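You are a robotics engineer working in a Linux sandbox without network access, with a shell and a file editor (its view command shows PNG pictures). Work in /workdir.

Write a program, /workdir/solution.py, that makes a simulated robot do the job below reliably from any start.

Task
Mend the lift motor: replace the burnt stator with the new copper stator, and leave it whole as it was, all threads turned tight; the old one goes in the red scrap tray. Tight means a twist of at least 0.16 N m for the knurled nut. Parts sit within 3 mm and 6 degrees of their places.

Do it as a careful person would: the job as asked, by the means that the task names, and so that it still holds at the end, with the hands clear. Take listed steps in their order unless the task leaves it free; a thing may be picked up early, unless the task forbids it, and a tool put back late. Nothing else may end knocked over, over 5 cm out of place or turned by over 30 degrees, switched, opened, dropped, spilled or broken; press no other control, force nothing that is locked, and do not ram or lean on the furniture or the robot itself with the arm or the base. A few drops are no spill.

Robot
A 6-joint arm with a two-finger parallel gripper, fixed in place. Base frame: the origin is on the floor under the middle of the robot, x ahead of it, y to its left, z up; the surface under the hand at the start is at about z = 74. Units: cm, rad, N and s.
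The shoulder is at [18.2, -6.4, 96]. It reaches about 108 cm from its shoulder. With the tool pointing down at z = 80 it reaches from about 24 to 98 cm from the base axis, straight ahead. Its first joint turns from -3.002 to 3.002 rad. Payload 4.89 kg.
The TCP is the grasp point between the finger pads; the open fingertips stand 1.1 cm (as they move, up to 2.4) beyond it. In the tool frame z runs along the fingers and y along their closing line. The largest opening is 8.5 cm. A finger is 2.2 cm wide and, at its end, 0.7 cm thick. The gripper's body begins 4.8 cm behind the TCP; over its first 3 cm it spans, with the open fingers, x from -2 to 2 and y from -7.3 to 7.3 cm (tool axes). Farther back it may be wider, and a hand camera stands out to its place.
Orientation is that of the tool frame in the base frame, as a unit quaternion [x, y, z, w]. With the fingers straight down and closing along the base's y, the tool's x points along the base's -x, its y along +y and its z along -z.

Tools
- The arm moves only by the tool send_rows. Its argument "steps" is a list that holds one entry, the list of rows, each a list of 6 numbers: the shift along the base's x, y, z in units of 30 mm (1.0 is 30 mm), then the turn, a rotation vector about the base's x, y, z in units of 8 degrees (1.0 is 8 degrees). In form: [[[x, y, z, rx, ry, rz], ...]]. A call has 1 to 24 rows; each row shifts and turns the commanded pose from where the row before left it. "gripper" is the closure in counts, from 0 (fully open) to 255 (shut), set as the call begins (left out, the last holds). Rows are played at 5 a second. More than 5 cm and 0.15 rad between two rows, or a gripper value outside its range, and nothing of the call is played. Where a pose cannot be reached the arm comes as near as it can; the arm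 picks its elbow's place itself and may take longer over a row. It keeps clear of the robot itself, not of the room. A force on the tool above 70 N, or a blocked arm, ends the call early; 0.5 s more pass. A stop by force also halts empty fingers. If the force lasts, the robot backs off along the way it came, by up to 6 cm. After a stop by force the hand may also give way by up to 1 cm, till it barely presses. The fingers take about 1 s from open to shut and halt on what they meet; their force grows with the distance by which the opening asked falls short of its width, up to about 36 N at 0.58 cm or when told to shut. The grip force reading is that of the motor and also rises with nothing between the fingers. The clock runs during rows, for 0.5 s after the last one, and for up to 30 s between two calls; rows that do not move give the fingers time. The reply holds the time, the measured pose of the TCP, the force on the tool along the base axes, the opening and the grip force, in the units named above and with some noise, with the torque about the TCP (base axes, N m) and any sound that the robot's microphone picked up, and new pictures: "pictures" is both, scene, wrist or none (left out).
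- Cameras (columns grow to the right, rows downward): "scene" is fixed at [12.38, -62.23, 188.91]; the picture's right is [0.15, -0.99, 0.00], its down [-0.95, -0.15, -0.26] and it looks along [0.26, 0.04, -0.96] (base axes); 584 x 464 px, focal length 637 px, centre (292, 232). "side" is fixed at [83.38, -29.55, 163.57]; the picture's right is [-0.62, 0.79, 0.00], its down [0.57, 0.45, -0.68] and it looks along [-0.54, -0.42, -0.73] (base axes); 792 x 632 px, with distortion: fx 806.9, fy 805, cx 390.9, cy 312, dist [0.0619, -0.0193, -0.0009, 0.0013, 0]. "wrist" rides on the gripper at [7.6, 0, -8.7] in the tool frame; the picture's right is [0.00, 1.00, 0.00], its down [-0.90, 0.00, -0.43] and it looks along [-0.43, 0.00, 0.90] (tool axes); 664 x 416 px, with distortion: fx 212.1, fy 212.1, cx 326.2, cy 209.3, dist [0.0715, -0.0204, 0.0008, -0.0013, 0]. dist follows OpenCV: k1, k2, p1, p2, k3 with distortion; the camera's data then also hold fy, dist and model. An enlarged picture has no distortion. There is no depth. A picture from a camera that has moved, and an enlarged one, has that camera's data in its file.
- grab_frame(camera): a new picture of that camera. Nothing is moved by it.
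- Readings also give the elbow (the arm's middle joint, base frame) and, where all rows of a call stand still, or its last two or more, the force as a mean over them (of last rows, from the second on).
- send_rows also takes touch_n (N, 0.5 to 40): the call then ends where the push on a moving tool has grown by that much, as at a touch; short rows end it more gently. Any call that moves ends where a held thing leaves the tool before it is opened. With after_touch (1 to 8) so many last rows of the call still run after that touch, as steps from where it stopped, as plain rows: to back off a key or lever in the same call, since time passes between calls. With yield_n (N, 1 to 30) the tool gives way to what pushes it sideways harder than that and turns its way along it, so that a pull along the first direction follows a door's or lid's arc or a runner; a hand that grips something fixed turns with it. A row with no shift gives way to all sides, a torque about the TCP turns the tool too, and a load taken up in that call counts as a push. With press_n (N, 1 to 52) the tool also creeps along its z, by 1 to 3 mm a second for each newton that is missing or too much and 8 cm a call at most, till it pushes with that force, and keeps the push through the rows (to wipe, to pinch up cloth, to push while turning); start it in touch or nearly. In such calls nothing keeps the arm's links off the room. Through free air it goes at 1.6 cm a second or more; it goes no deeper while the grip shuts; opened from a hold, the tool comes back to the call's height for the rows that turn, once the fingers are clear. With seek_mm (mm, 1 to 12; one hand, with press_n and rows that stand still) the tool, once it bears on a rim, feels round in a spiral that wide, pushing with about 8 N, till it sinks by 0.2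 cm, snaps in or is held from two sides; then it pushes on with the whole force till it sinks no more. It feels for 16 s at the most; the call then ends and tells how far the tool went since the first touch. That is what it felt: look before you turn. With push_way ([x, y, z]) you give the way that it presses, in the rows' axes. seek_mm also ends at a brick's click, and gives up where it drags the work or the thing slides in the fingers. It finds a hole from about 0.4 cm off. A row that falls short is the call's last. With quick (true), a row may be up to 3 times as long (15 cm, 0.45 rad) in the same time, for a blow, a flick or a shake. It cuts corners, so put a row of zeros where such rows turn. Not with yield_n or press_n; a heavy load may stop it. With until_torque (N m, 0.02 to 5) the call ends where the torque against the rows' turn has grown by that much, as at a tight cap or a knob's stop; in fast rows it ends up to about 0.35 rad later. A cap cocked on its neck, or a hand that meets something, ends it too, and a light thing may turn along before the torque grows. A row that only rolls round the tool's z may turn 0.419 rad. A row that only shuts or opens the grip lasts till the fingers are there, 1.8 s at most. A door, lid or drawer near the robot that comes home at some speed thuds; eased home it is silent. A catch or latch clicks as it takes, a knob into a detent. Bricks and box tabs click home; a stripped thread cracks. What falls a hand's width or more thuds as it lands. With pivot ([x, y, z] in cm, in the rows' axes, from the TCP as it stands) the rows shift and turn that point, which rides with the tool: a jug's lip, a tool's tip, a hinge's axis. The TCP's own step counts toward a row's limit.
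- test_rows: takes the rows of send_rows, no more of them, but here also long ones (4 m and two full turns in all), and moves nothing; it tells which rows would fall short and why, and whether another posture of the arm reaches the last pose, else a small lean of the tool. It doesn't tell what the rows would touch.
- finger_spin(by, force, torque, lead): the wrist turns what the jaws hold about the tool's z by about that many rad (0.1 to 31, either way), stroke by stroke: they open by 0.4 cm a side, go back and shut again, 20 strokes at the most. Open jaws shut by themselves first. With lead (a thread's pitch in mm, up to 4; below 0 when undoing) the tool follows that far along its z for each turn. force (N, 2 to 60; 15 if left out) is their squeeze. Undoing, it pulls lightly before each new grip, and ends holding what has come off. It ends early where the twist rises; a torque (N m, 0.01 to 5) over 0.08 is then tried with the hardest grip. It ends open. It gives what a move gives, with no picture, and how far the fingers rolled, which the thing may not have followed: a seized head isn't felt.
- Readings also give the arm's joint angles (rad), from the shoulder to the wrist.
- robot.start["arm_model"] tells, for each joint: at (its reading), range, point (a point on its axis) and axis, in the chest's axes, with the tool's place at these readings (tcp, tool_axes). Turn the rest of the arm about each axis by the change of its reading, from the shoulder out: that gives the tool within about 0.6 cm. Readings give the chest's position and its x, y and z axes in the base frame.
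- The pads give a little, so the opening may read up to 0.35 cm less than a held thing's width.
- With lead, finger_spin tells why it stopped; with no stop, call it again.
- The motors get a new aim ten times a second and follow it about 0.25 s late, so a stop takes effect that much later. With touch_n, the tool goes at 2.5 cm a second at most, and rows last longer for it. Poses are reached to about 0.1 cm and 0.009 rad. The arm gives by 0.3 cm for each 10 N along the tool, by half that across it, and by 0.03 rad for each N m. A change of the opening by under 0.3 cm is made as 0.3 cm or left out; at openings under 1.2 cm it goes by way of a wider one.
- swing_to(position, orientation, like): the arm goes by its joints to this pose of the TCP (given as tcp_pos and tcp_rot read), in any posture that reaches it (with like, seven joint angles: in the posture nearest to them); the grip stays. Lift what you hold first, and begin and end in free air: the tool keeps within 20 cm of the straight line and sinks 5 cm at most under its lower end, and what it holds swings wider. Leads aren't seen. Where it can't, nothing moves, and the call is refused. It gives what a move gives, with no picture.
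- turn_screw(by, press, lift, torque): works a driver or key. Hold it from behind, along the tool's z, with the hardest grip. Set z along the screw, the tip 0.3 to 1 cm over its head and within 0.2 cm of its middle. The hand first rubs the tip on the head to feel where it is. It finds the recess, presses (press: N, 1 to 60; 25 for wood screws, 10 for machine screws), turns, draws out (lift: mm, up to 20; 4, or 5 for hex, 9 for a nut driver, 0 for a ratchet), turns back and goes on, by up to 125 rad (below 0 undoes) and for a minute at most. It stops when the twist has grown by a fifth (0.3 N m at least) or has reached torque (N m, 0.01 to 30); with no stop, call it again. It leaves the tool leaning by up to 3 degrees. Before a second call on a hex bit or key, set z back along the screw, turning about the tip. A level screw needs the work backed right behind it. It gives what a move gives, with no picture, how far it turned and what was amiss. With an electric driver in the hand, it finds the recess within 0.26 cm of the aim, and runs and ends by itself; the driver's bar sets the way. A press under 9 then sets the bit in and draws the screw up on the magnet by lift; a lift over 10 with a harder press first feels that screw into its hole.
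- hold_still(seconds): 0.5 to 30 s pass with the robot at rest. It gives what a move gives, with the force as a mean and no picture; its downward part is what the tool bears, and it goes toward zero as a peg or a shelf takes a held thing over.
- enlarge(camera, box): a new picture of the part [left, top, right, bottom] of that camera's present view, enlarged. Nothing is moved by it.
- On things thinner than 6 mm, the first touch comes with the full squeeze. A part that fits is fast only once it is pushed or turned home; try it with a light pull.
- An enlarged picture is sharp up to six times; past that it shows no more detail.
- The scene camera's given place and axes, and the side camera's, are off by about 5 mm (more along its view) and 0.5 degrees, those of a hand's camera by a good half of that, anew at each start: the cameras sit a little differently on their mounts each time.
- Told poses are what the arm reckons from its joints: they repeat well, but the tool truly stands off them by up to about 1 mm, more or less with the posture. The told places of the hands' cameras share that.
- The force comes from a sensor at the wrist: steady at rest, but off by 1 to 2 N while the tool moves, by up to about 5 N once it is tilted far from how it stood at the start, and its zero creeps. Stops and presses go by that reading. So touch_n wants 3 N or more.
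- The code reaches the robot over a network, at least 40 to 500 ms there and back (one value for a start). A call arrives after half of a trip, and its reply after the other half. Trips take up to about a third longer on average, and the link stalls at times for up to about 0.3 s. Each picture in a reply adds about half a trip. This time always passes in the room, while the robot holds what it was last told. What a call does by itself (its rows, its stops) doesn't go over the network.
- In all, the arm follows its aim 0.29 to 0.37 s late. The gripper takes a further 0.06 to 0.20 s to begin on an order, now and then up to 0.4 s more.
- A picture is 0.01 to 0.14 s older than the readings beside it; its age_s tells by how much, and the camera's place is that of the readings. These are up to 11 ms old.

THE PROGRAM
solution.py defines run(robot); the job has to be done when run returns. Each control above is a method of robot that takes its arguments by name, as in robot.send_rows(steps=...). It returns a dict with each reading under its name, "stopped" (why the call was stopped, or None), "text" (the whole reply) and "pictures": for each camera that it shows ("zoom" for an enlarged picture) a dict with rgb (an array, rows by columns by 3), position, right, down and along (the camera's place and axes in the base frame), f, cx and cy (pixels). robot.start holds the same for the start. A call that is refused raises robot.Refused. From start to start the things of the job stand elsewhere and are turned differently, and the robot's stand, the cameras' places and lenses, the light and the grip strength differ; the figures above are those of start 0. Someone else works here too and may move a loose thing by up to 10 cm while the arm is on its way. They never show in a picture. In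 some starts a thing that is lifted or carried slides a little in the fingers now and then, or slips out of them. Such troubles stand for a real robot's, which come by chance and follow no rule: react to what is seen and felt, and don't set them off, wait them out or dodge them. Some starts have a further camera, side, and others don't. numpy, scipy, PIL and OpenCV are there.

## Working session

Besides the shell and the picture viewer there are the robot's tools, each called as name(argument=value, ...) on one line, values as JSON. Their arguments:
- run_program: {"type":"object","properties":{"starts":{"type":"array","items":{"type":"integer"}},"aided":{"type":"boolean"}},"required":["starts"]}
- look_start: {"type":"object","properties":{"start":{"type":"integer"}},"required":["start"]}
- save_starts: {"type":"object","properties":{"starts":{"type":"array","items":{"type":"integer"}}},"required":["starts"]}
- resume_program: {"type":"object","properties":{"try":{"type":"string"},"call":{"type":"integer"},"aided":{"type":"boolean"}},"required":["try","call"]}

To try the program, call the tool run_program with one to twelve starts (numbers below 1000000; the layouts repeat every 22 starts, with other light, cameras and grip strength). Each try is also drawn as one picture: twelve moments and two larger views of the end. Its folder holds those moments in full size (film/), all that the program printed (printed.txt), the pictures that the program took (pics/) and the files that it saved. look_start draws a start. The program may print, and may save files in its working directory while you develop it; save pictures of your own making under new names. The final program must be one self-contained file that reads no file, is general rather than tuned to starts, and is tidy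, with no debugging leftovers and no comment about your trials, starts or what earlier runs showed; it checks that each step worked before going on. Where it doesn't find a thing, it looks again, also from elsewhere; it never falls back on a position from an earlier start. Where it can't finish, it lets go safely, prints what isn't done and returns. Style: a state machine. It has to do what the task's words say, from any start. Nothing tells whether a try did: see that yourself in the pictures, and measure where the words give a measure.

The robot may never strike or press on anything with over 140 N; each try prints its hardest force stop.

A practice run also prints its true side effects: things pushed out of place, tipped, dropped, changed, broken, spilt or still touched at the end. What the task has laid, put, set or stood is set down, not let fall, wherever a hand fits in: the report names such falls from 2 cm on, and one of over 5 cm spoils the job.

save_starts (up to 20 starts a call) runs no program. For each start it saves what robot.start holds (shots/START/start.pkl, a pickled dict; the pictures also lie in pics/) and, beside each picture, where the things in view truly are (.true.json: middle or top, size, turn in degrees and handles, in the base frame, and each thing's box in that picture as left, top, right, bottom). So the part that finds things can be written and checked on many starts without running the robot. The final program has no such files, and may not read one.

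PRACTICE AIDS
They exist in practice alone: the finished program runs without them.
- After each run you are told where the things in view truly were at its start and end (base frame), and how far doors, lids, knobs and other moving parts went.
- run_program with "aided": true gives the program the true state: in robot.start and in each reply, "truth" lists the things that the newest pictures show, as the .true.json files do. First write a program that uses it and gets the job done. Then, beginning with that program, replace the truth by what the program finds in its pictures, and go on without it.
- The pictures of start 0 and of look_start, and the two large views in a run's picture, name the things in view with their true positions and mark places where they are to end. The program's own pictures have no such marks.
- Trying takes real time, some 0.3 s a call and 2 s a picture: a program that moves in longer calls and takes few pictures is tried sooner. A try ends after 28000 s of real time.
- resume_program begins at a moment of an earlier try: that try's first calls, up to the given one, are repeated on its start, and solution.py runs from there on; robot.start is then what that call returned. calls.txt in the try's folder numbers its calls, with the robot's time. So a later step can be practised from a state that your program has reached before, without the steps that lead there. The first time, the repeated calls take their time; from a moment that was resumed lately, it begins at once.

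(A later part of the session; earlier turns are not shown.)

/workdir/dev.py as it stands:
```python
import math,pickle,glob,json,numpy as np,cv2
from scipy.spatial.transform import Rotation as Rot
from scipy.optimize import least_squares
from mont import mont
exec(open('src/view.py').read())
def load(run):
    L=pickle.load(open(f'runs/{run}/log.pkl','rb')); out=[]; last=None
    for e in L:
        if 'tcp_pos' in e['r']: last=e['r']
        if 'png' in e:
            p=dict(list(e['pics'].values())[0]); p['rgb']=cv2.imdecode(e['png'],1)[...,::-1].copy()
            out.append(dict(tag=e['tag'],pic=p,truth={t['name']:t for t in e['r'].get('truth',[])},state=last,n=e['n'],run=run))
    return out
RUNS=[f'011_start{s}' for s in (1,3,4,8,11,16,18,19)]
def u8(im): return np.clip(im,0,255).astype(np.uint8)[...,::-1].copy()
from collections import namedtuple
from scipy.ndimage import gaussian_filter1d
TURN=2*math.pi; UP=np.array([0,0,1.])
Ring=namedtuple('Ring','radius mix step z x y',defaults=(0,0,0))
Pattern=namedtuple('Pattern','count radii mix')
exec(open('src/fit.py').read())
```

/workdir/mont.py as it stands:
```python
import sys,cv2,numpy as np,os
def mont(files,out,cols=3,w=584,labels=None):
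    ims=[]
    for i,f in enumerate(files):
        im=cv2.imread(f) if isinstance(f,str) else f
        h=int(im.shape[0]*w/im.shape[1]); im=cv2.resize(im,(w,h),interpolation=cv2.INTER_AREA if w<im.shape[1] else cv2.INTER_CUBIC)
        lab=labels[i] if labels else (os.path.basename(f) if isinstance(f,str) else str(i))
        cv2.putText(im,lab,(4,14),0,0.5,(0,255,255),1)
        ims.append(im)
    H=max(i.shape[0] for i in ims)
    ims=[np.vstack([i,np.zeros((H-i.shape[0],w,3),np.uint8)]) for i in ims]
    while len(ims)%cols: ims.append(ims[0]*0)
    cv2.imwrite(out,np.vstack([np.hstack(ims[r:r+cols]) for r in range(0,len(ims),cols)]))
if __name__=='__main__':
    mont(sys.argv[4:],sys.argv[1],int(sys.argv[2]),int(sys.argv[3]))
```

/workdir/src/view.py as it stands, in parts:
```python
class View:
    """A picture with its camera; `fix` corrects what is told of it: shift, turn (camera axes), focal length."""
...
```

```bash
cd /workdir && cat > geo.py <<'E'
from dev import *
for i in range(22):
    s=pickle.load(open(f'shots/{i}/start.pkl','rb'))
    T={t['name']:t for c in s['pictures'] for t in json.load(open(f'shots/{i}/pics/000_{c}.true.json'))['things']}
    r=lambda p: '%5.1f %5.1f r%4.1f'%(p[0],p[1],math.hypot(p[0]-6,p[1]))
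    card=[t for n,t in T.items() if 'leaf' in n or 'card' in n or 'instr' in n]
    print(i,'tcp',np.round(s['tcp_pos']),'M',r(T['knurled nut']['centre']),'S',r(T['copper stator']['centre']),'T',r(T['red scrap tray']['top']),'C',[(t['centre'][:2],t['yaw']) for t in card], list(s['pictures']) if len(s['pictures'])<3 else '')
E
python3 geo.py; cat runs/011_start3/printed.txt | tail -5; python3 -c "
import pickle
s=pickle.load(open('/workdir/shots/0/start.pkl','rb')); print(s.keys()); print(s['arm_model']); print(s['text'][:1500])"
```

```text
0 tcp [-18. -75. 101.] M  43.0 -70.5 r79.6 S  50.1 -62.9 r76.8 T  19.4 -65.4 r66.8 C [] 
1 tcp [  0. -53. 114.] M  48.0 -65.5 r77.8 S  60.9 -58.9 r80.5 T  27.9 -59.7 r63.6 C [] 
2 tcp [-27. -73. 114.] M  38.0 -75.5 r82.0 S  44.9 -83.1 r91.8 T  19.9 -71.4 r72.7 C [] 
3 tcp [ 31. -48. 104.] M  38.0 -65.5 r72.9 S  51.9 -63.6 r78.4 T  20.0 -58.8 r60.4 C [] 
4 tcp [ 30. -32. 108.] M  43.0 -65.5 r75.2 S  61.0 -56.2 r78.6 T  26.6 -59.0 r62.5 C [] 
5 tcp [ 40. -43. 109.] M  53.0 -70.5 r84.7 S  73.0 -76.3 r101.5 T  29.3 -69.7 r73.5 C [] 
6 tcp [ 41. -40. 111.] M  48.0 -65.5 r77.8 S  69.8 -60.6 r88.0 T  25.3 -60.7 r63.7 C [] 
7 tcp [ -2. -56. 107.] M  48.0 -65.5 r77.8 S  57.7 -69.3 r86.5 T  35.4 -69.6 r75.6 C [] 
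8 tcp [ 20. -40. 111.] M  48.0 -65.5 r77.8 S  60.9 -54.4 r77.3 T  36.2 -57.4 r64.9 C [] 
9 tcp [ 39. -42. 103.] M  38.0 -70.5 r77.4 S  47.9 -80.7 r90.9 T  18.6 -72.4 r73.5 C [] 
10 tcp [ -2. -50. 107.] M  48.0 -65.5 r77.8 S  67.2 -70.5 r93.4 T  27.4 -62.4 r66.0 C [] 
11 tcp [ 20. -44. 112.] M  43.0 -70.5 r79.6 S  34.2 -70.4 r75.8 T  21.0 -76.7 r78.2 C [] 
12 tcp [ 37. -28. 114.] M  43.0 -75.5 r84.1 S  52.0 -78.8 r91.2 T  24.7 -69.5 r72.0 C [] 
13 tcp [ -1. -56. 106.] M  38.0 -80.5 r86.6 S  58.4 -77.8 r93.8 T  16.9 -72.9 r73.7 C [] 
14 tcp [ 27. -38. 110.] M  58.0 -65.5 r83.6 S  70.5 -62.8 r90.0 T  36.8 -61.8 r69.0 C [] 
15 tcp [ 24. -36. 106.] M  53.0 -70.5 r84.7 S  68.7 -70.6 r94.4 T  35.8 -75.6 r81.3 C [] 
16 tcp [ 36. -27. 112.] M  53.0 -65.5 r80.6 S  66.1 -60.7 r85.4 T  27.9 -65.9 r69.4 C [] 
17 tcp [  3. -45. 108.] M  38.0 -70.5 r77.4 S  41.2 -58.5 r68.3 T  16.3 -76.4 r77.1 C [] 
18 tcp [ -1. -62. 107.] M  48.0 -65.5 r77.8 S  58.9 -65.1 r83.9 T  28.6 -59.0 r63.2 C [] 
19 tcp [ 56.  -2. 105.] M  65.5  43.0 r73.4 S  68.8  54.6 r83.2 T  64.6  28.6 r65.2 C [] 
20 tcp [ 40. -18. 112.] M  53.0 -65.5 r80.6 S  62.9 -46.2 r73.3 T  37.2 -71.3 r77.8 C [] 
21 tcp [ 58.  -5. 106.] M  53.0 -65.5 r80.6 S  65.5 -44.5 r74.3 T  39.0 -66.1 r73.9 C [] 
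   REL mounted knurled nut [-0.   -0.04  1.96] 180.0 0 [37.9, -65.6, 85.9]
147 fing  t 504.4 [37.99, -65.49, 87.46] F [-0.3, -0.3, -0.4] w 4.48  fingers rolled: 19.722 strokes: 7
148 fing  t 573.2 [38.01, -65.5, 87.29] F [-0.8, -0.2, 0.1] w 4.48  fingers rolled: 15.708 strokes: 6
149 fing  t 613.2 [38.05, -65.51, 87.23] F [-0.6, 0.1, -0.2] w 4.48 the twist at the wrist rose to the torque asked for fingers rolled: 5.288 strokes: 4
150 send  t 614.6 [37.99, -65.55, 92.95] F [-0.5, 0.4, -0.7] w 4.48 
dict_keys(['stopped', 'text', 'time_s', 'tcp_pos', 'tcp_rot', 'contact_force', 'ft_torque', 'width', 'gripper_force', 'joint angles', 'elbow', 'chest position', 'chest axes', 'pictures', 'arm_model'])
{'at': [-2.05251, 0.7477, 0.0, 0.86446, 1.61338, 1.57045, -2.05233], 'range': [[-2.96706, 2.96706], [-1.65806, 1.95477], [0.0, 0.0], [0.03491, 2.86234], [-1.15192, 4.76475], [-2.96706, 2.96706], [-3.05433, 3.05433]], 'point': [[6.0, 0.0, 0.0], [18.23, -6.39, 0.0], [18.23, -6.39, 0.0], [-6.77, -25.93, 31.16], [-24.91, -60.64, 29.54], [-13.66, -66.53, 29.54], [-18.29, -75.4, 19.55]], 'axis': [[0.0, 0.0, 1.0], [0.8862, -0.4633, 0.0], [0.0, 0.0, 0.0], [0.8862, -0.4633, 0.0], [-0.8862, 0.4633, 0.0], [0.4633, 0.8862, -0.0013], [-0.0003, -0.0013, -1.0]], 'slides': [False, False, False, False, False, False, False], 'tcp': [-18.29, -75.42, 5.35], 'tool_axes': [[-1.0, 0.0001, 0.0003], [0.0001, 1.0, -0.0013], [-0.0003, -0.0013, -1.0]]}
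time_s: 0.0
tcp_pos: [-18.3, -75.4, 101.35]
tcp_rot: [0.0, 1.0, -0.001, 0.0]
contact_force: [0.2, -0.1, 0.0]
ft_torque: [0.01, 0.03, 0.0]
width: 8.52
gripper_force: 0.0
joint angles: [-2.053, 0.747, 0.0, 0.864, 1.613, 1.571, -2.053]
elbow: [-6.8, -25.92, 127.2]
chest position: [-0.02, 0.0, 96.0]
chest axes: [[1.0, -0.0002, 0.0], [0.0002, 1.0, 0.0], [0.0, 0.0, 1.0]]
```

```bash
cd /workdir && python3 - <<'E'
from dev import *
ims=[]
for run in RUNS[:4]:
    D=load(run)
    for name in ('lift propeller',):
        ims+= [u8(d['pic']['rgb']) for d in D if d['tag']=='look '+name][-1:]+[u8(d['pic']['rgb']) for d in D if d['tag']=='held '+name][-3::2]
mont(ims,'m.png',3,560)
E
```

```text
(no output)
```

View /workdir/m.png

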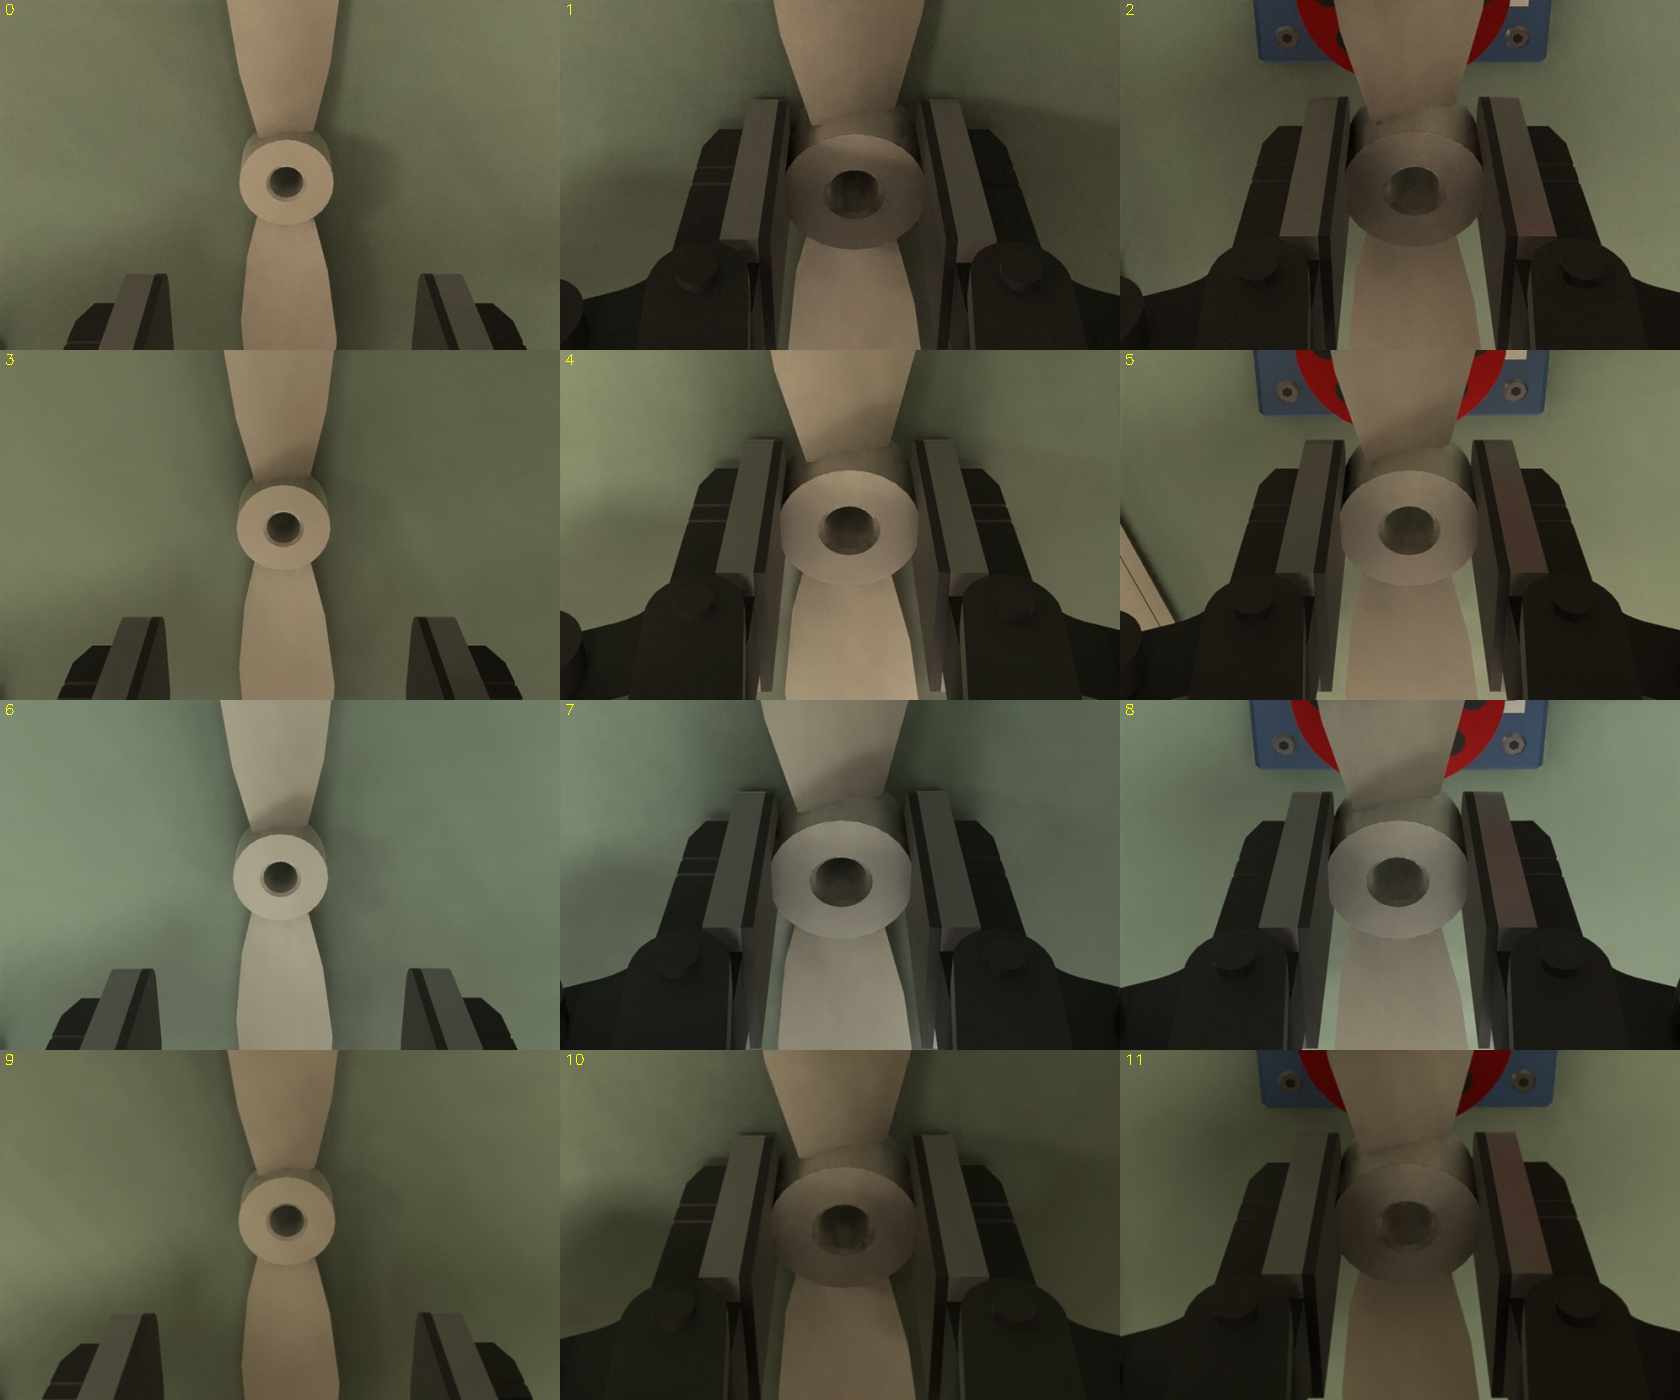

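```bash
cd /workdir && cat > src/head.py <<'E'
"""Mends the lift motor: takes it apart, scraps the burnt stator, and rebuilds it with the copper one.

Lengths are in cm, angles in rad, places in the base frame. The hand's attitude is a yaw (the
direction away from its camera) and a lean about the closing line (positive: camera side up).
"""
import math
from collections import Counter, namedtuple
from enum import Enum, auto

import cv2
import numpy as np
from scipy.ndimage import gaussian_filter1d
from scipy.optimize import least_squares, minimize
from scipy.spatial.transform import Rotation as Rot

TURN = 2 * math.pi
UP = np.array([0.0, 0.0, 1.0])
DOWN = Rot.from_quat([0, 1, 0, 0])


class Slipped(Exception):
    """The held part has left the fingers."""


class Blocked(Exception):
    """A move was stopped by something in its way, or is out of reach."""


class GiveUp(Exception):
    """The job cannot be finished."""


def wrap(angle, period=TURN):
    return (angle + period / 2) % period - period / 2


def heading(angle):
    return np.array([math.cos(angle), math.sin(angle), 0.0])


def at(place, z):
    return np.array([place[0], place[1], z], float)


def apart(a, b):
    """Level distance."""
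    return math.hypot(a[0] - b[0], a[1] - b[1])
E
cat > src/arm.py <<'E'
def attitude(yaw, lean=0.0):
    return Rot.from_euler("ZY", [yaw, lean]) * DOWN


def finger_length(width):
    """How far the fingertips stand beyond the TCP at an opening."""
    return math.sqrt(5.75 ** 2 - (width / 2 - 0.55) ** 2) - 3.3


class Arm:
    """Moves to absolute poses by relative rows, works the fingers and takes the wrist's pictures."""

    OFFSET, WRIST, TOOL, STRETCH, ROLL = 13.4, 10.0, 24.2, 80.5, 2.95

    def __init__(self, robot):
        self.robot, self.state = robot, robot.start
        self.shoulder = np.add(robot.start["chest position"], robot.start["arm_model"]["point"][0])
        self.lens = np.zeros(7)
        self.holding = False
        self.rebase()

    @property
    def position(self):
        return np.array(self.state["tcp_pos"], float)

    @property
    def rotation(self):
        return Rot.from_quat(self.state["tcp_rot"])

    def rebase(self):
        """Takes the measured pose as the commanded one."""
        self.aim, self.aim_rotation, self.arrivals = self.position, self.rotation, 1
        joints, axes = self.state["joint angles"], self.rotation.as_matrix()
        rough = joints[0] - joints[-1]
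        self.yaw = rough + wrap(math.atan2(-axes[0, 1], axes[1, 1]) - rough)
        self.lean = math.asin(-axes[:, 2] @ heading(self.yaw))

    def call(self, name, **arguments):
        try:
            reply = getattr(self.robot, name)(**arguments)
        except self.robot.Refused as refusal:
            raise Blocked(refusal) from None
        if "tcp_pos" in reply:
            self.state = reply
        return reply

    def posture(self, position, yaw=0.0, lean=0.0):
        """The stretch of the arm at a pose, and the angles of its first and last joints."""
        axes = attitude(yaw, lean).as_matrix()
        wrist = np.asarray(position) - self.TOOL * axes[:, 2] - self.shoulder
        first = math.atan2(wrist[1], wrist[0]) - math.asin(min(self.OFFSET / np.hypot(*wrist[:2]), 1))
        across = heading(first + TURN / 4)
        link = np.cross(across, axes[:, 2])
        link /= np.linalg.norm(link)
        stretch = np.linalg.norm(wrist + self.WRIST * link - self.OFFSET * across)
        return stretch, first, math.atan2(np.cross(link, axes[:, 0]) @ axes[:, 2], link @ axes[:, 0])

    def outward(self, position):
        """The yaw at which the hand's camera is on the robot's side of the fingers."""
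        return self.posture(position)[1]

    def reaches(self, position, yaw=None, lean=0.0):
        stretch, _, last = self.posture(position, self.outward(position) if yaw is None else yaw, lean)
        return 25 < stretch < self.STRETCH and abs(last) < self.ROLL

    def within_reach(self, position):
        """The position, or the nearest one on the way to the robot that the upright hand reaches."""
        inward = at(self.shoulder - position, 0) / apart(self.shoulder, position)
        for shift in sorted(range(-30, 60), key=abs):
            if self.reaches(position + shift * inward):
                return position + shift * inward
        raise Blocked("out of reach")

    def move(self, position=None, yaw=None, lean=None, step=None, touch=None, width=None):
        """A straight move, `step` cm a row. With `touch` (N) it tells whether a touch ended it."""
        position = self.aim if position is None else np.asarray(position, float)
        lean = self.lean if lean is None else lean
        if yaw is None:
            yaw = self.yaw
        else:
            first = self.posture(position, yaw, lean)[1]
            yaw = first + wrap(yaw - first)
        shift, swing = position - self.aim, np.array([yaw - self.yaw, lean - self.lean])
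        step = step or (1.8 if self.holding else 3.5)
        count = max(1, math.ceil(np.linalg.norm(shift) / step), math.ceil(np.linalg.norm(swing) / 0.13))
        rows, before = [], self.aim_rotation
        for i in range(1, count + 1):
            after = attitude(*([self.yaw, self.lean] + swing * i / count))
            rows.append(np.r_[shift / count / 3, (after * before.inv()).as_rotvec(degrees=True) / 8].tolist())
            before = after
        options = {} if touch is None else {"touch_n": touch}
        if width is not None:
            options["gripper"] = self.closure(width)
        for i in range(0, count, 24):
            reply = self.call("send_rows", steps=[rows[i:i + 24]], **options)
            short = "out of reach" in reply["text"]
            if reply["stopped"] or short:
                self.rebase()
                self.check_hold()
                if short or touch is None:
                    raise Blocked(reply["stopped"] or "out of reach")
                return True
        # The commanded pose is not told: each arrival refines the estimate of it.
        self.arrivals += 1
        weight = max(1 / self.arrivals, 0.15)
        self.aim = position + weight * (self.position - position)
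        self.aim_rotation = Rot.from_rotvec(weight * (self.rotation * before.inv()).as_rotvec()) * before
        self.yaw, self.lean = yaw, lean
        self.check_hold()
        return False

    def rise_to(self, z):
        """Straight up to at least this height, or up and inward where the reach ends."""
        if self.aim[2] < z - 0.2:
            goal = at(self.aim, z)
            self.move(goal if self.reaches(goal, self.yaw, self.lean) else self.within_reach(goal),
                      step=1.2 if self.holding else 2.5)

    @staticmethod
    def closure(width):
        return int(np.clip(round(255 * (1 - width / 8.5)), 0, 255))

    def grip(self):
        """Shuts the fingers and gives the width of what they hold."""
        self.call("send_rows", steps=[[[0] * 6] * 4], gripper=255)
        self.holding = self.state["width"] > 0.8
        return self.state["width"]

    def release(self, width):
        self.holding = False
        self.call("send_rows", steps=[[[0] * 6] * 3], gripper=self.closure(width))

    def check_hold(self):
        if self.holding and (self.state["width"] < 0.8 or "left the tool" in (self.state["stopped"] or "")):
            self.holding = False
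            raise Slipped()

    def frame(self, camera="wrist"):
        picture = self.call("grab_frame", camera=camera)["pictures"][camera]
        return View(picture, self.lens if camera == "wrist" else None)

    def zoom(self, point, factor):
        """An enlarged wrist picture round a point."""
        x, y, z = self.rotation.inv().apply(point - self.position) - [7.6, 0, -8.7]
        depth = max(0.9035 * z - 0.4285 * x, 1.0)
        pixel = np.array([326, 209]) + 212 * np.array([y, -0.9035 * x - 0.4285 * z]) / depth
        half = np.array([332, 208]) / factor
        pixel = np.clip(pixel, half, np.array([664, 416]) - half)
        box = np.r_[pixel - half, pixel + half].round().astype(int).tolist()
        return View(self.call("enlarge", camera="wrist", box=box)["pictures"]["zoom"], self.lens)
E
cat > src/debug.py <<'E'
import pickle as _pickle, sys as _sys, traceback as _tb
_LOG = []; TRUTH = {}
def _keep(name, args, r, tag=''):
    for t in r.get('truth', []): TRUTH[t['name']] = t
    f = _sys._getframe(2); stack = []
    while f and len(stack) < 6: stack.append(f.f_code.co_name); f = f.f_back
    e = dict(n=len([x for x in _LOG if 'r' in x]), name=name, args=args, stack=stack, tag=TAG[0], r={k: v for k, v in r.items() if k != 'pictures'}, pics={})
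    for c, p in r.get('pictures', {}).items():
        e['pics'][c] = dict({k: v for k, v in p.items() if k != 'rgb'}, png=cv2.imencode('.png', np.ascontiguousarray(p['rgb'][..., ::-1]), [cv2.IMWRITE_PNG_COMPRESSION, 1])[1])
    _LOG.append(e); return e
TAG = ['']
def note(*a, **k): _LOG.append(dict(note=' '.join(str(np.round(x, 2)) if isinstance(x, (np.ndarray, float)) else str(x) for x in a), **k))
_call = Arm.call
def _logged(self, name, **a):
    r = _call(self, name, **a); _keep(name, a, r)['lens'] = self.lens.copy(); return r
Arm.call = _logged
_run = run
def run(robot):
    _keep('start', {}, robot.start)
    try: _run(robot)
    except Exception: _tb.print_exc(); note('CRASH', _tb.format_exc())
    _pickle.dump(_LOG, open('log.pkl', 'wb'))
E
cat > src/exp1.py <<'E'
P={'knurled nut':(2.2,3.0,0.65,0.6,2.2),'lift propeller':(1.4,2.4,0.15,0,1.4),'motor bell':(3.4,5.7,0.8,0,2.8),'burnt stator':(2.0,4.6,0.4,0,2),'copper stator':(2.0,4.6,0.4,0,2)}
def run(robot):
    a=Arm(robot); C=lambda n: np.array(TRUTH[n]['centre'],float)
    def tag(t): TAG[0]=t
    m=C('knurled nut'); top=m+[0,0,1.1]; j1=a.outward(m); out=heading(j1); side=heading(j1+TURN/4)
    y0=wrap(math.radians(TRUTH['lift propeller']['yaw'])-j1,math.pi)+j1
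    a.rise_to(104); tag('survey')
    a.move(a.within_reach(at(m-8*out,104)),j1); a.frame(); a.zoom(top,4)
    a.move(at(m-30*out,106)); a.frame()
    tag('cal')
    for sh,dy,z in ((-12*out+9*side,0,94),(-12*out-9*side,0,94),(0,1.6,91),(0,-1.6,91),(0,0,89)):
        a.move(at(m+sh,z),j1+dy); a.zoom(top,5)
    tag('gauge'); a.grip(); print(a.move(at(m,87),step=0.2,touch=3),a.position,a.state['contact_force'],a.state['width']); a.rise_to(90)
    tag('cal'); a.release(4.5); a.move(at(m,86.6),step=1,touch=8); a.zoom(top,4)
    for i in range(5):
        r=a.call('finger_spin',by=-31,force=25,torque=0.6,lead=-1.25)
        if r['stopped']: break
    a.rebase(); a.holding=True; a.rise_to(90.5)
    nn=heading(y0+TURN/4); nn=nn if nn@out<0 else -nn; e=heading(y0)
    def down(n,xy,off,yaw=None):
        a.rise_to(90.5); tag('carry '+n); a.move(at(xy,90.5),yaw); a.frame(); a.move(at(xy,74+off+1)); a.move(at(xy,74+off-1),step=0.3,touch=3); a.release(P[n][1]+1.5); a.rise_to(90.5)
    def pick(n,yaw,lean=0):
        h,w,ft=P[n][:3]; tag('pick '+n)
        for k in range(3):
            c=C(n); z=attitude(yaw,lean).apply([0,0,1]); g=at(c,c[2]-h/2+ft+1.1*math.sin(abs(lean))+(0.9*math.cos(lean) if lean else 0))-z*(finger_length(w)-(0.9 if lean else 0))
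            a.move(a.within_reach(at(c,90.5)),yaw,0,width=min(8.5,w+2)); a.frame(); a.zoom(c+UP*h/2,4)
            a.move(g-z*10,yaw,lean); t=a.move(g,step=1.5,touch=8); a.zoom(c+UP*h/2,3)
            if t or np.linalg.norm(C(n)-c)>0.3: a.move(g-z*10); continue
            print(n,'w',a.grip(),a.state['contact_force']); a.zoom(c+UP*h/2,3); return g[2]-(c[2]-h/2)
    def show(n,what):
        tag('show %s %s'%(n,what)); c=C(n); o=a.outward(c)
        for dy in (0,1.8):
            a.move(at(c,90.5),o+dy,0); a.frame(); a.zoom(c,5)
        print(n,what,TRUTH[n]['centre'],TRUTH[n]['tilt'],TRUTH[n]['yaw'])
    def turn(n,k):
        h,w,_,lo,hi=P[n]; c=C(n); yaw=a.outward(c)+TURN/4; tag('turn '+n); mid=(lo+hi)/2
        topdir=[UP,-heading(yaw),-UP,heading(yaw)][k%4]; g=c+topdir*(mid-h/2)
        A,B=math.radians(55),math.radians(-35); reach=finger_length(w)-0.9
        g[2]=max(g[2],74.25+1.1*math.sin(A)+0.9*math.cos(A)); z=attitude(yaw,A).apply([0,0,1]); p=g-z*reach
        a.move(at(p-z*7,90.5),yaw,0,width=min(8.5,w+2.2)); a.move(lean=A); a.move(p-z*7); t=a.move(p,step=1,touch=8); W=a.grip()
        a.move(p+UP*6,step=1); z=attitude(yaw,B).apply([0,0,1]); p=g-z*reach; a.move(at(p,83),lean=B)
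        t2=a.move(at(p,74.5),step=0.4,touch=3); print(' turn',k,t,W,t2,a.position,a.state['contact_force']); a.release(min(8.5,w+2)); a.move(a.aim-z*7); a.rise_to(90.5); a.move(lean=0)
    work=m+36*nn+e*(-4)
    def tumble(n):
        show(n,'up')
        for k,what in enumerate(('side','flipped','side2','up2')): turn(n,k); show(n,what)
    n='knurled nut'; down(n,work,2.9,j1); tumble(n); down(n,m+17*nn+7*e,pick(n,y0))
    n='lift propeller'; down(n,m+23*nn,pick(n,y0)); show(n,'up')
    n='motor bell'; down(n,work,pick(n,y0)); tumble(n); down(n,m+16*nn-4*e,pick(n,y0))
    n='burnt stator'; tr=np.array(TRUTH['red scrap tray']['top']); down(n,tr,pick(n,y0)+0.4); show(n,'tray')
    n='copper stator'; c=C(n); yaw,lean=y0,0
    if not a.reaches(at(c,90.5)):
        yaw=a.outward(c)+2.7
        lean=next(l for l in np.radians([10,20,30,40,50]) if a.reaches(at(c,77),yaw,l)); print('lean',lean)
    off=pick(n,yaw,lean); down(n,work,off,a.outward(work)+2.5 if lean else None); tumble(n)
E
cat > build.py <<'E'
import sys
open('solution.py','w').write('\n\n'.join(open(f'src/{n}.py').read() for n in sys.argv[1:]))
E
python3 build.py head view arm exp1 debug && python3 -c "import ast;ast.parse(open('/workdir/solution.py').read())"
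```

```text
(no output)
```

run_program(starts=[5,8], aided=true)

```text
start 5: the program ran to its end; ended at 958 s after 369 calls; force stops 0; side effects: none; picture: runs/012_start5/film.png
truly, at the start (base frame, cm): copper stator middle [73.0, -76.3, 75.0], turned 168.0 degrees; motor bell middle [53.0, -70.5, 80.5], turned 180.0 degrees; lift propeller middle [53.0, -70.5, 82.9], turned 180.0 degrees; knurled nut middle [53.0, -70.5, 84.7], turned 180.0 degrees; red scrap tray top [29.3, -69.7, 74.4], turned 144.0 degrees
truly, at the end (base frame, cm): copper stator middle [50.3, -34.5, 75.0], turned 150.0 degrees; motor bell middle [49.0, -54.4, 75.7], turned 171.0 degrees; lift propeller middle [53.0, -47.5, 74.7], turned 180.0 degrees; knurled nut middle [59.9, -53.6, 75.1], turned -157.0 degrees; burnt stator middle [29.4, -69.8, 75.4], turned 180.0 degrees; red scrap tray top [29.3, -69.7, 74.4], turned 144.0 degrees; scrap tray middle [29.3, -69.7, 75.2], turned 144.0 degrees
True [ 52.95 -70.56  88.24] [0.1, -0.4, 1.2] 0.0
knurled nut up [49.0, -34.5, 75.1] 0 -177.0
 turn 0 False 2.96 True [ 48.32 -35.1   76.7 ] [1.0, -1.3, 1.8]
knurled nut side [49.1, -33.8, 75.5] 90 127.0
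 turn 1 False 2.87 True [ 48.23 -34.59  76.57] [0.9, -0.8, 1.7]
knurled nut flipped [49.1, -34.0, 75.1] 180 53.0
 turn 2 False 2.87 True [ 48.47 -34.62  76.63] [0.3, -0.7, 1.9]
knurled nut side2 [49.6, -33.7, 75.4] 90 128.0
 turn 3 False 2.87 True [ 49.24 -34.06  76.61] [0.0, -1.0, 1.8]
knurled nut up2 [50.1, -33.4, 75.1] 0 -157.0
knurled nut w 2.96 [-0.3, -0.8, 0.7]
lift propeller w 2.41 [-0.2, -0.5, 0.7]
lift propeller up [53.0, -47.5, 74.7] 0 180.0
motor bell w 5.68 [-0.1, -0.8, 0.9]
motor bell up [49.1, -34.6, 75.7] 0 -180.0
 turn 0 False 5.63 True [ 48.61 -34.96  77.73] [0.2, -1.3, 1.4]
motor bell side [49.2, -34.7, 76.9] 90 127.0
 turn 1 False 5.6 True [ 48.97 -34.9   76.88] [-0.4, -1.2, 1.6]
motor bell flipped [49.6, -34.4, 75.7] 180 78.0
 turn 2 False 5.57 True [ 49.07 -34.84  77.59] [0.0, -0.4, 1.5]
motor bell side2 [49.6, -34.0, 76.9] 90 128.0
 turn 3 False 5.57 True [ 48.9  -34.57  76.26] [0.3, -1.6, 1.3]
motor bell up2 [49.5, -34.1, 75.7] 0 171.0
motor bell w 5.63 [-0.5, -0.3, 0.0]
burnt stator w 4.55 [0.1, -0.7, 0.3]
burnt stator tray [29.4, -69.8, 75.4] 0 180.0
lean 0.6981317007977318
copper stator w 4.67 [0.9, -2.1, 0.6]
copper stator up [49.1, -35.3, 75.0] 0 159.0
 turn 0 False 4.61 True [ 48.51 -35.73  77.24] [0.9, -0.9, -0.6]
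copper stator side [49.8, -35.1, 76.4] 90 127.0
 turn 1 False 4.64 True [ 49.25 -35.52  76.41] [0.1, -0.9, 1.9]
copper stator flipped [49.9, -35.0, 75.0] 180 101.0
 turn 2 False 4.61 True [ 49.36 -35.46  77.36] [0.7, -1.1, 0.8]
copper stator side2 [50.2, -34.4, 76.4] 90 128.0
 turn 3 False 4.67 True [ 49.66 -34.91  76.41] [0.7, -0.9, 1.3]
copper stator up2 [50.3, -34.5, 75.0] 0 150.0

start 8: the program ran to its end; ended at 861 s after 368 calls; force stops 0; side effects: none; picture: runs/012_start8/film.png
truly, at the start (base frame, cm): copper stator middle [60.9, -54.4, 75.0], turned 121.0 degrees; motor bell middle [48.0, -65.5, 80.5], turned 180.0 degrees; lift propeller middle [48.0, -65.5, 82.9], turned 180.0 degrees; knurled nut middle [48.0, -65.5, 84.7], turned 180.0 degrees; red scrap tray top [36.2, -57.4, 74.4], turned -143.0 degrees; scrap tray middle [36.2, -57.4, 75.2], turned -143.0 degrees
truly, at the end (base frame, cm): copper stator middle [45.6, -28.4, 75.0], turned 127.0 degrees; motor bell middle [44.0, -49.5, 75.7], turned -158.0 degrees; lift propeller middle [48.0, -42.5, 74.7], turned 180.0 degrees; knurled nut middle [55.0, -48.5, 75.1], turned 173.0 degrees; burnt stator middle [36.1, -57.4, 75.4], turned -180.0 degrees; red scrap tray top [36.2, -57.4, 74.4], turned -143.0 degrees; scrap tray middle [36.2, -57.4, 75.2], turned -143.0 degrees
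True [ 48.06 -65.5   88.19] [0.7, 0.2, 1.1] 0.0
knurled nut up [44.0, -29.4, 75.1] 0 -176.0
 turn 0 False 3.01 True [ 43.28 -29.91  76.68] [2.5, -0.1, 2.0]
knurled nut side [44.7, -29.3, 75.5] 90 126.0
 turn 1 False 2.88 True [ 43.74 -29.96  76.54] [1.8, -0.6, 1.5]
knurled nut flipped [44.6, -29.3, 75.7] 180 82.0
 turn 2 False 2.88 True [ 43.9  -29.84  76.64] [2.3, -0.4, 1.4]
knurled nut side2 [45.1, -29.0, 75.4] 90 127.0
 turn 3 False 2.88 True [ 44.71 -29.4   76.57] [2.5, -0.2, 1.5]
knurled nut up2 [45.6, -28.7, 75.1] 0 173.0
knurled nut w 2.94 [-0.2, -0.6, 0.9]
lift propeller w 2.4 [-0.1, 0.4, 1.1]
lift propeller up [48.0, -42.5, 74.7] 0 180.0
motor bell w 5.7 [0.1, 0.0, 1.2]
motor bell up [44.0, -29.6, 75.7] 0 180.0
 turn 0 False 5.63 True [ 43.56 -30.04  77.67] [1.8, -0.9, 1.1]
motor bell side [43.5, -28.8, 76.8] 90 126.0
 turn 1 False 5.5 True [ 43.32 -29.08  76.91] [1.6, -1.4, 1.0]
motor bell flipped [43.9, -28.7, 75.7] 180 51.0
 turn 2 False 5.5 True [ 43.38 -29.09  77.51] [2.4, 0.6, 1.9]
motor bell side2 [44.1, -28.5, 76.8] 90 127.0
 turn 3 False 5.5 True [ 43.32 -29.09  76.26] [1.7, 0.1, 1.9]
motor bell up2 [43.9, -28.7, 75.7] 0 -158.0
motor bell w 5.63 [-1.0, -0.5, 0.2]
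burnt stator w 4.54 [-1.1, -0.1, -0.3]
burnt stator tray [36.1, -57.4, 75.4] 0 -180.0
copper stator w 4.54 [-0.9, 0.5, -0.6]
copper stator up [44.1, -29.5, 75.0] 0 121.0
 turn 0 False 4.64 True [ 43.56 -29.91  77.31] [1.7, 0.7, -1.5]
copper stator side [44.9, -29.2, 76.4] 90 127.0
 turn 1 False 4.64 True [ 44.38 -29.63  76.37] [1.9, -0.9, 0.9]
copper stator flipped [45.1, -29.1, 75.3] 180 131.0
 turn 2 False 4.61 True [ 44.53 -29.49  77.39] [1.9, -0.5, -0.6]
copper stator side2 [45.6, -28.5, 76.4] 90 127.0
 turn 3 False 4.61 True [ 44.94 -28.92  76.4 ] [1.8, -0.5, 1.9]
copper stator up2 [45.6, -28.4, 75.0] 0 127.0
```

```bash
cd /workdir && cat > dv.py <<'E'
import pickle,glob,json,sys
from mont import mont
for _n in ('head','view','arm','fit','parts','scene'):
    try: exec(open(f'src/{_n}.py').read())
    except FileNotFoundError: pass
def u8(im): return np.clip(im,0,255).astype(np.uint8)[...,::-1].copy()
def log(run): return pickle.load(open(f'runs/{run}/log.pkl','rb'))
def load(run):
    out=[]; last=None; truth={}
    for e in log(run):
        if 'r' not in e: continue
        if 'tcp_pos' in e['r']: last=e['r']
        truth=dict(truth,**{t['name']:t for t in e['r'].get('truth',[])})
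        for c,p in e['pics'].items():
            p=dict(p); p['rgb']=cv2.imdecode(p.pop('png'),1)[...,::-1].copy()
            out.append(dict(tag=e['tag'],cam=c,pic=p,truth=truth,state=last,n=e['n'],run=run,lens=e.get('lens'),stack=e['stack']))
    return out
E
python3 - <<'E'
from dv import *
D=load('012_start8'); ims=[];lab=[]
for n in ('knurled nut','motor bell','copper stator'):
    for what in ('up','side','flipped'):
        for d in [d for d in D if d['tag']==f'show {n} {what}' and d['cam']=='zoom']:
            ims.append(u8(d['pic']['rgb'])[:,100:-100]); lab.append(what+str(d['truth'][n]['centre'][2]))
mont(ims,'m.png',6,300,lab)
E
```

```text
(no output)
```

View /workdir/m.png

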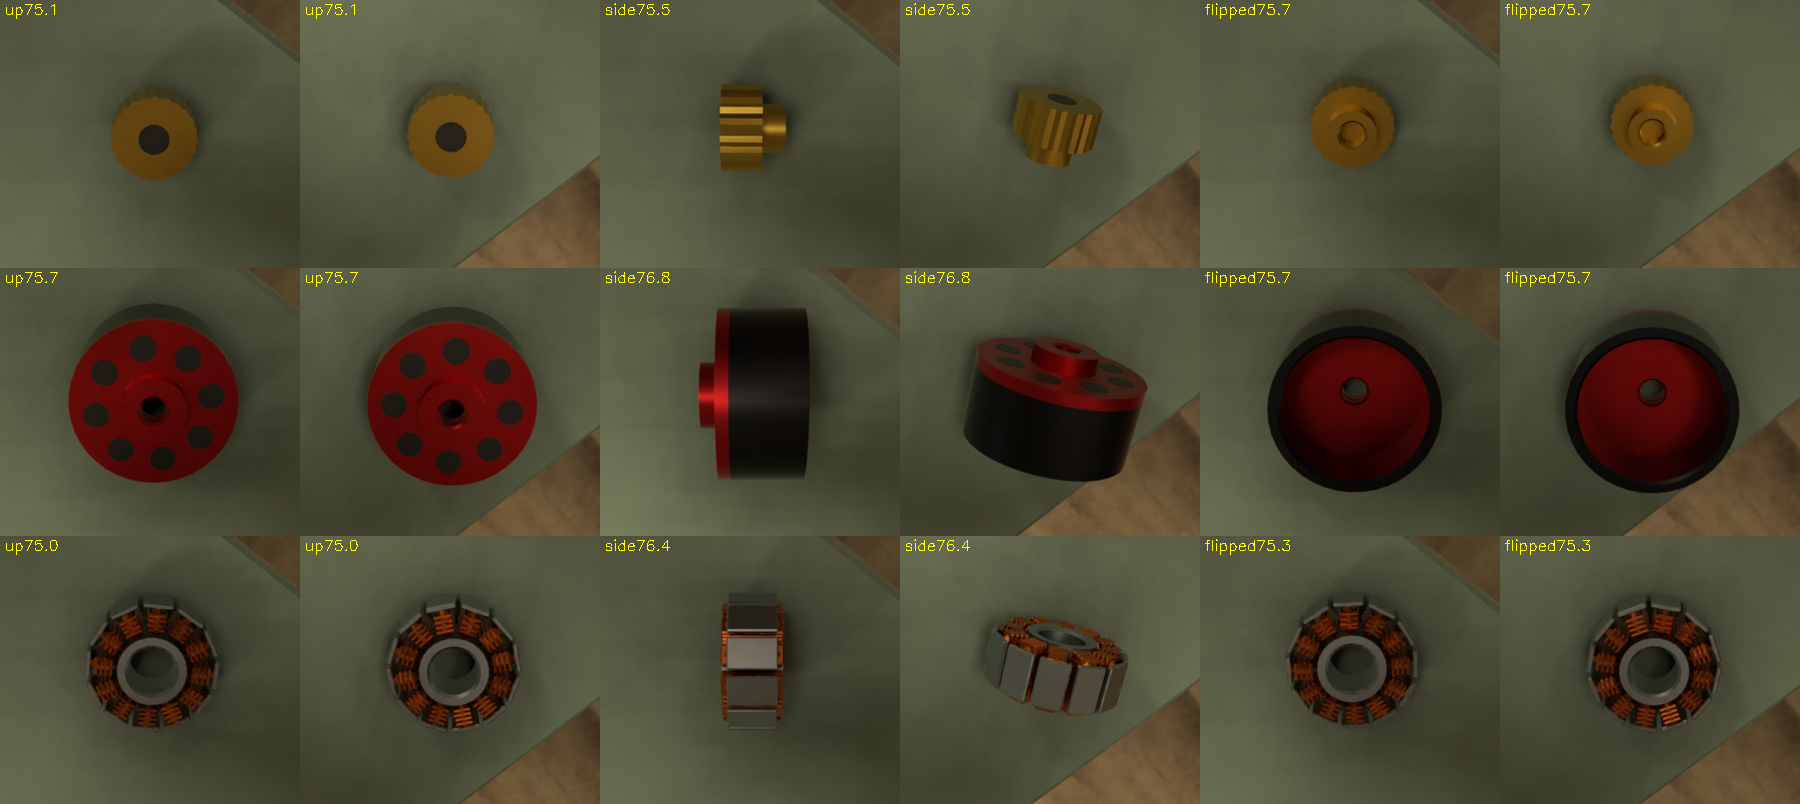

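```bash
cd /workdir && python3 - <<'E'
from dv import *
ims=[];lab=[]
for run in ('012_start8','012_start5'):
    D=load(run)
    W=[d for d in D if d['cam']=='wrist']
    for t,k in (('survey',0),('survey',1),('carry lift propeller',0),('carry motor bell',0),('carry burnt stator',0),('pick copper stator',0)):
        d=[d for d in W if d['tag']==t][k]; ims.append(u8(d['pic']['rgb'])); lab.append(t)
mont(ims,'m.png',3,600,lab)
E
```

```text
(no output)
```

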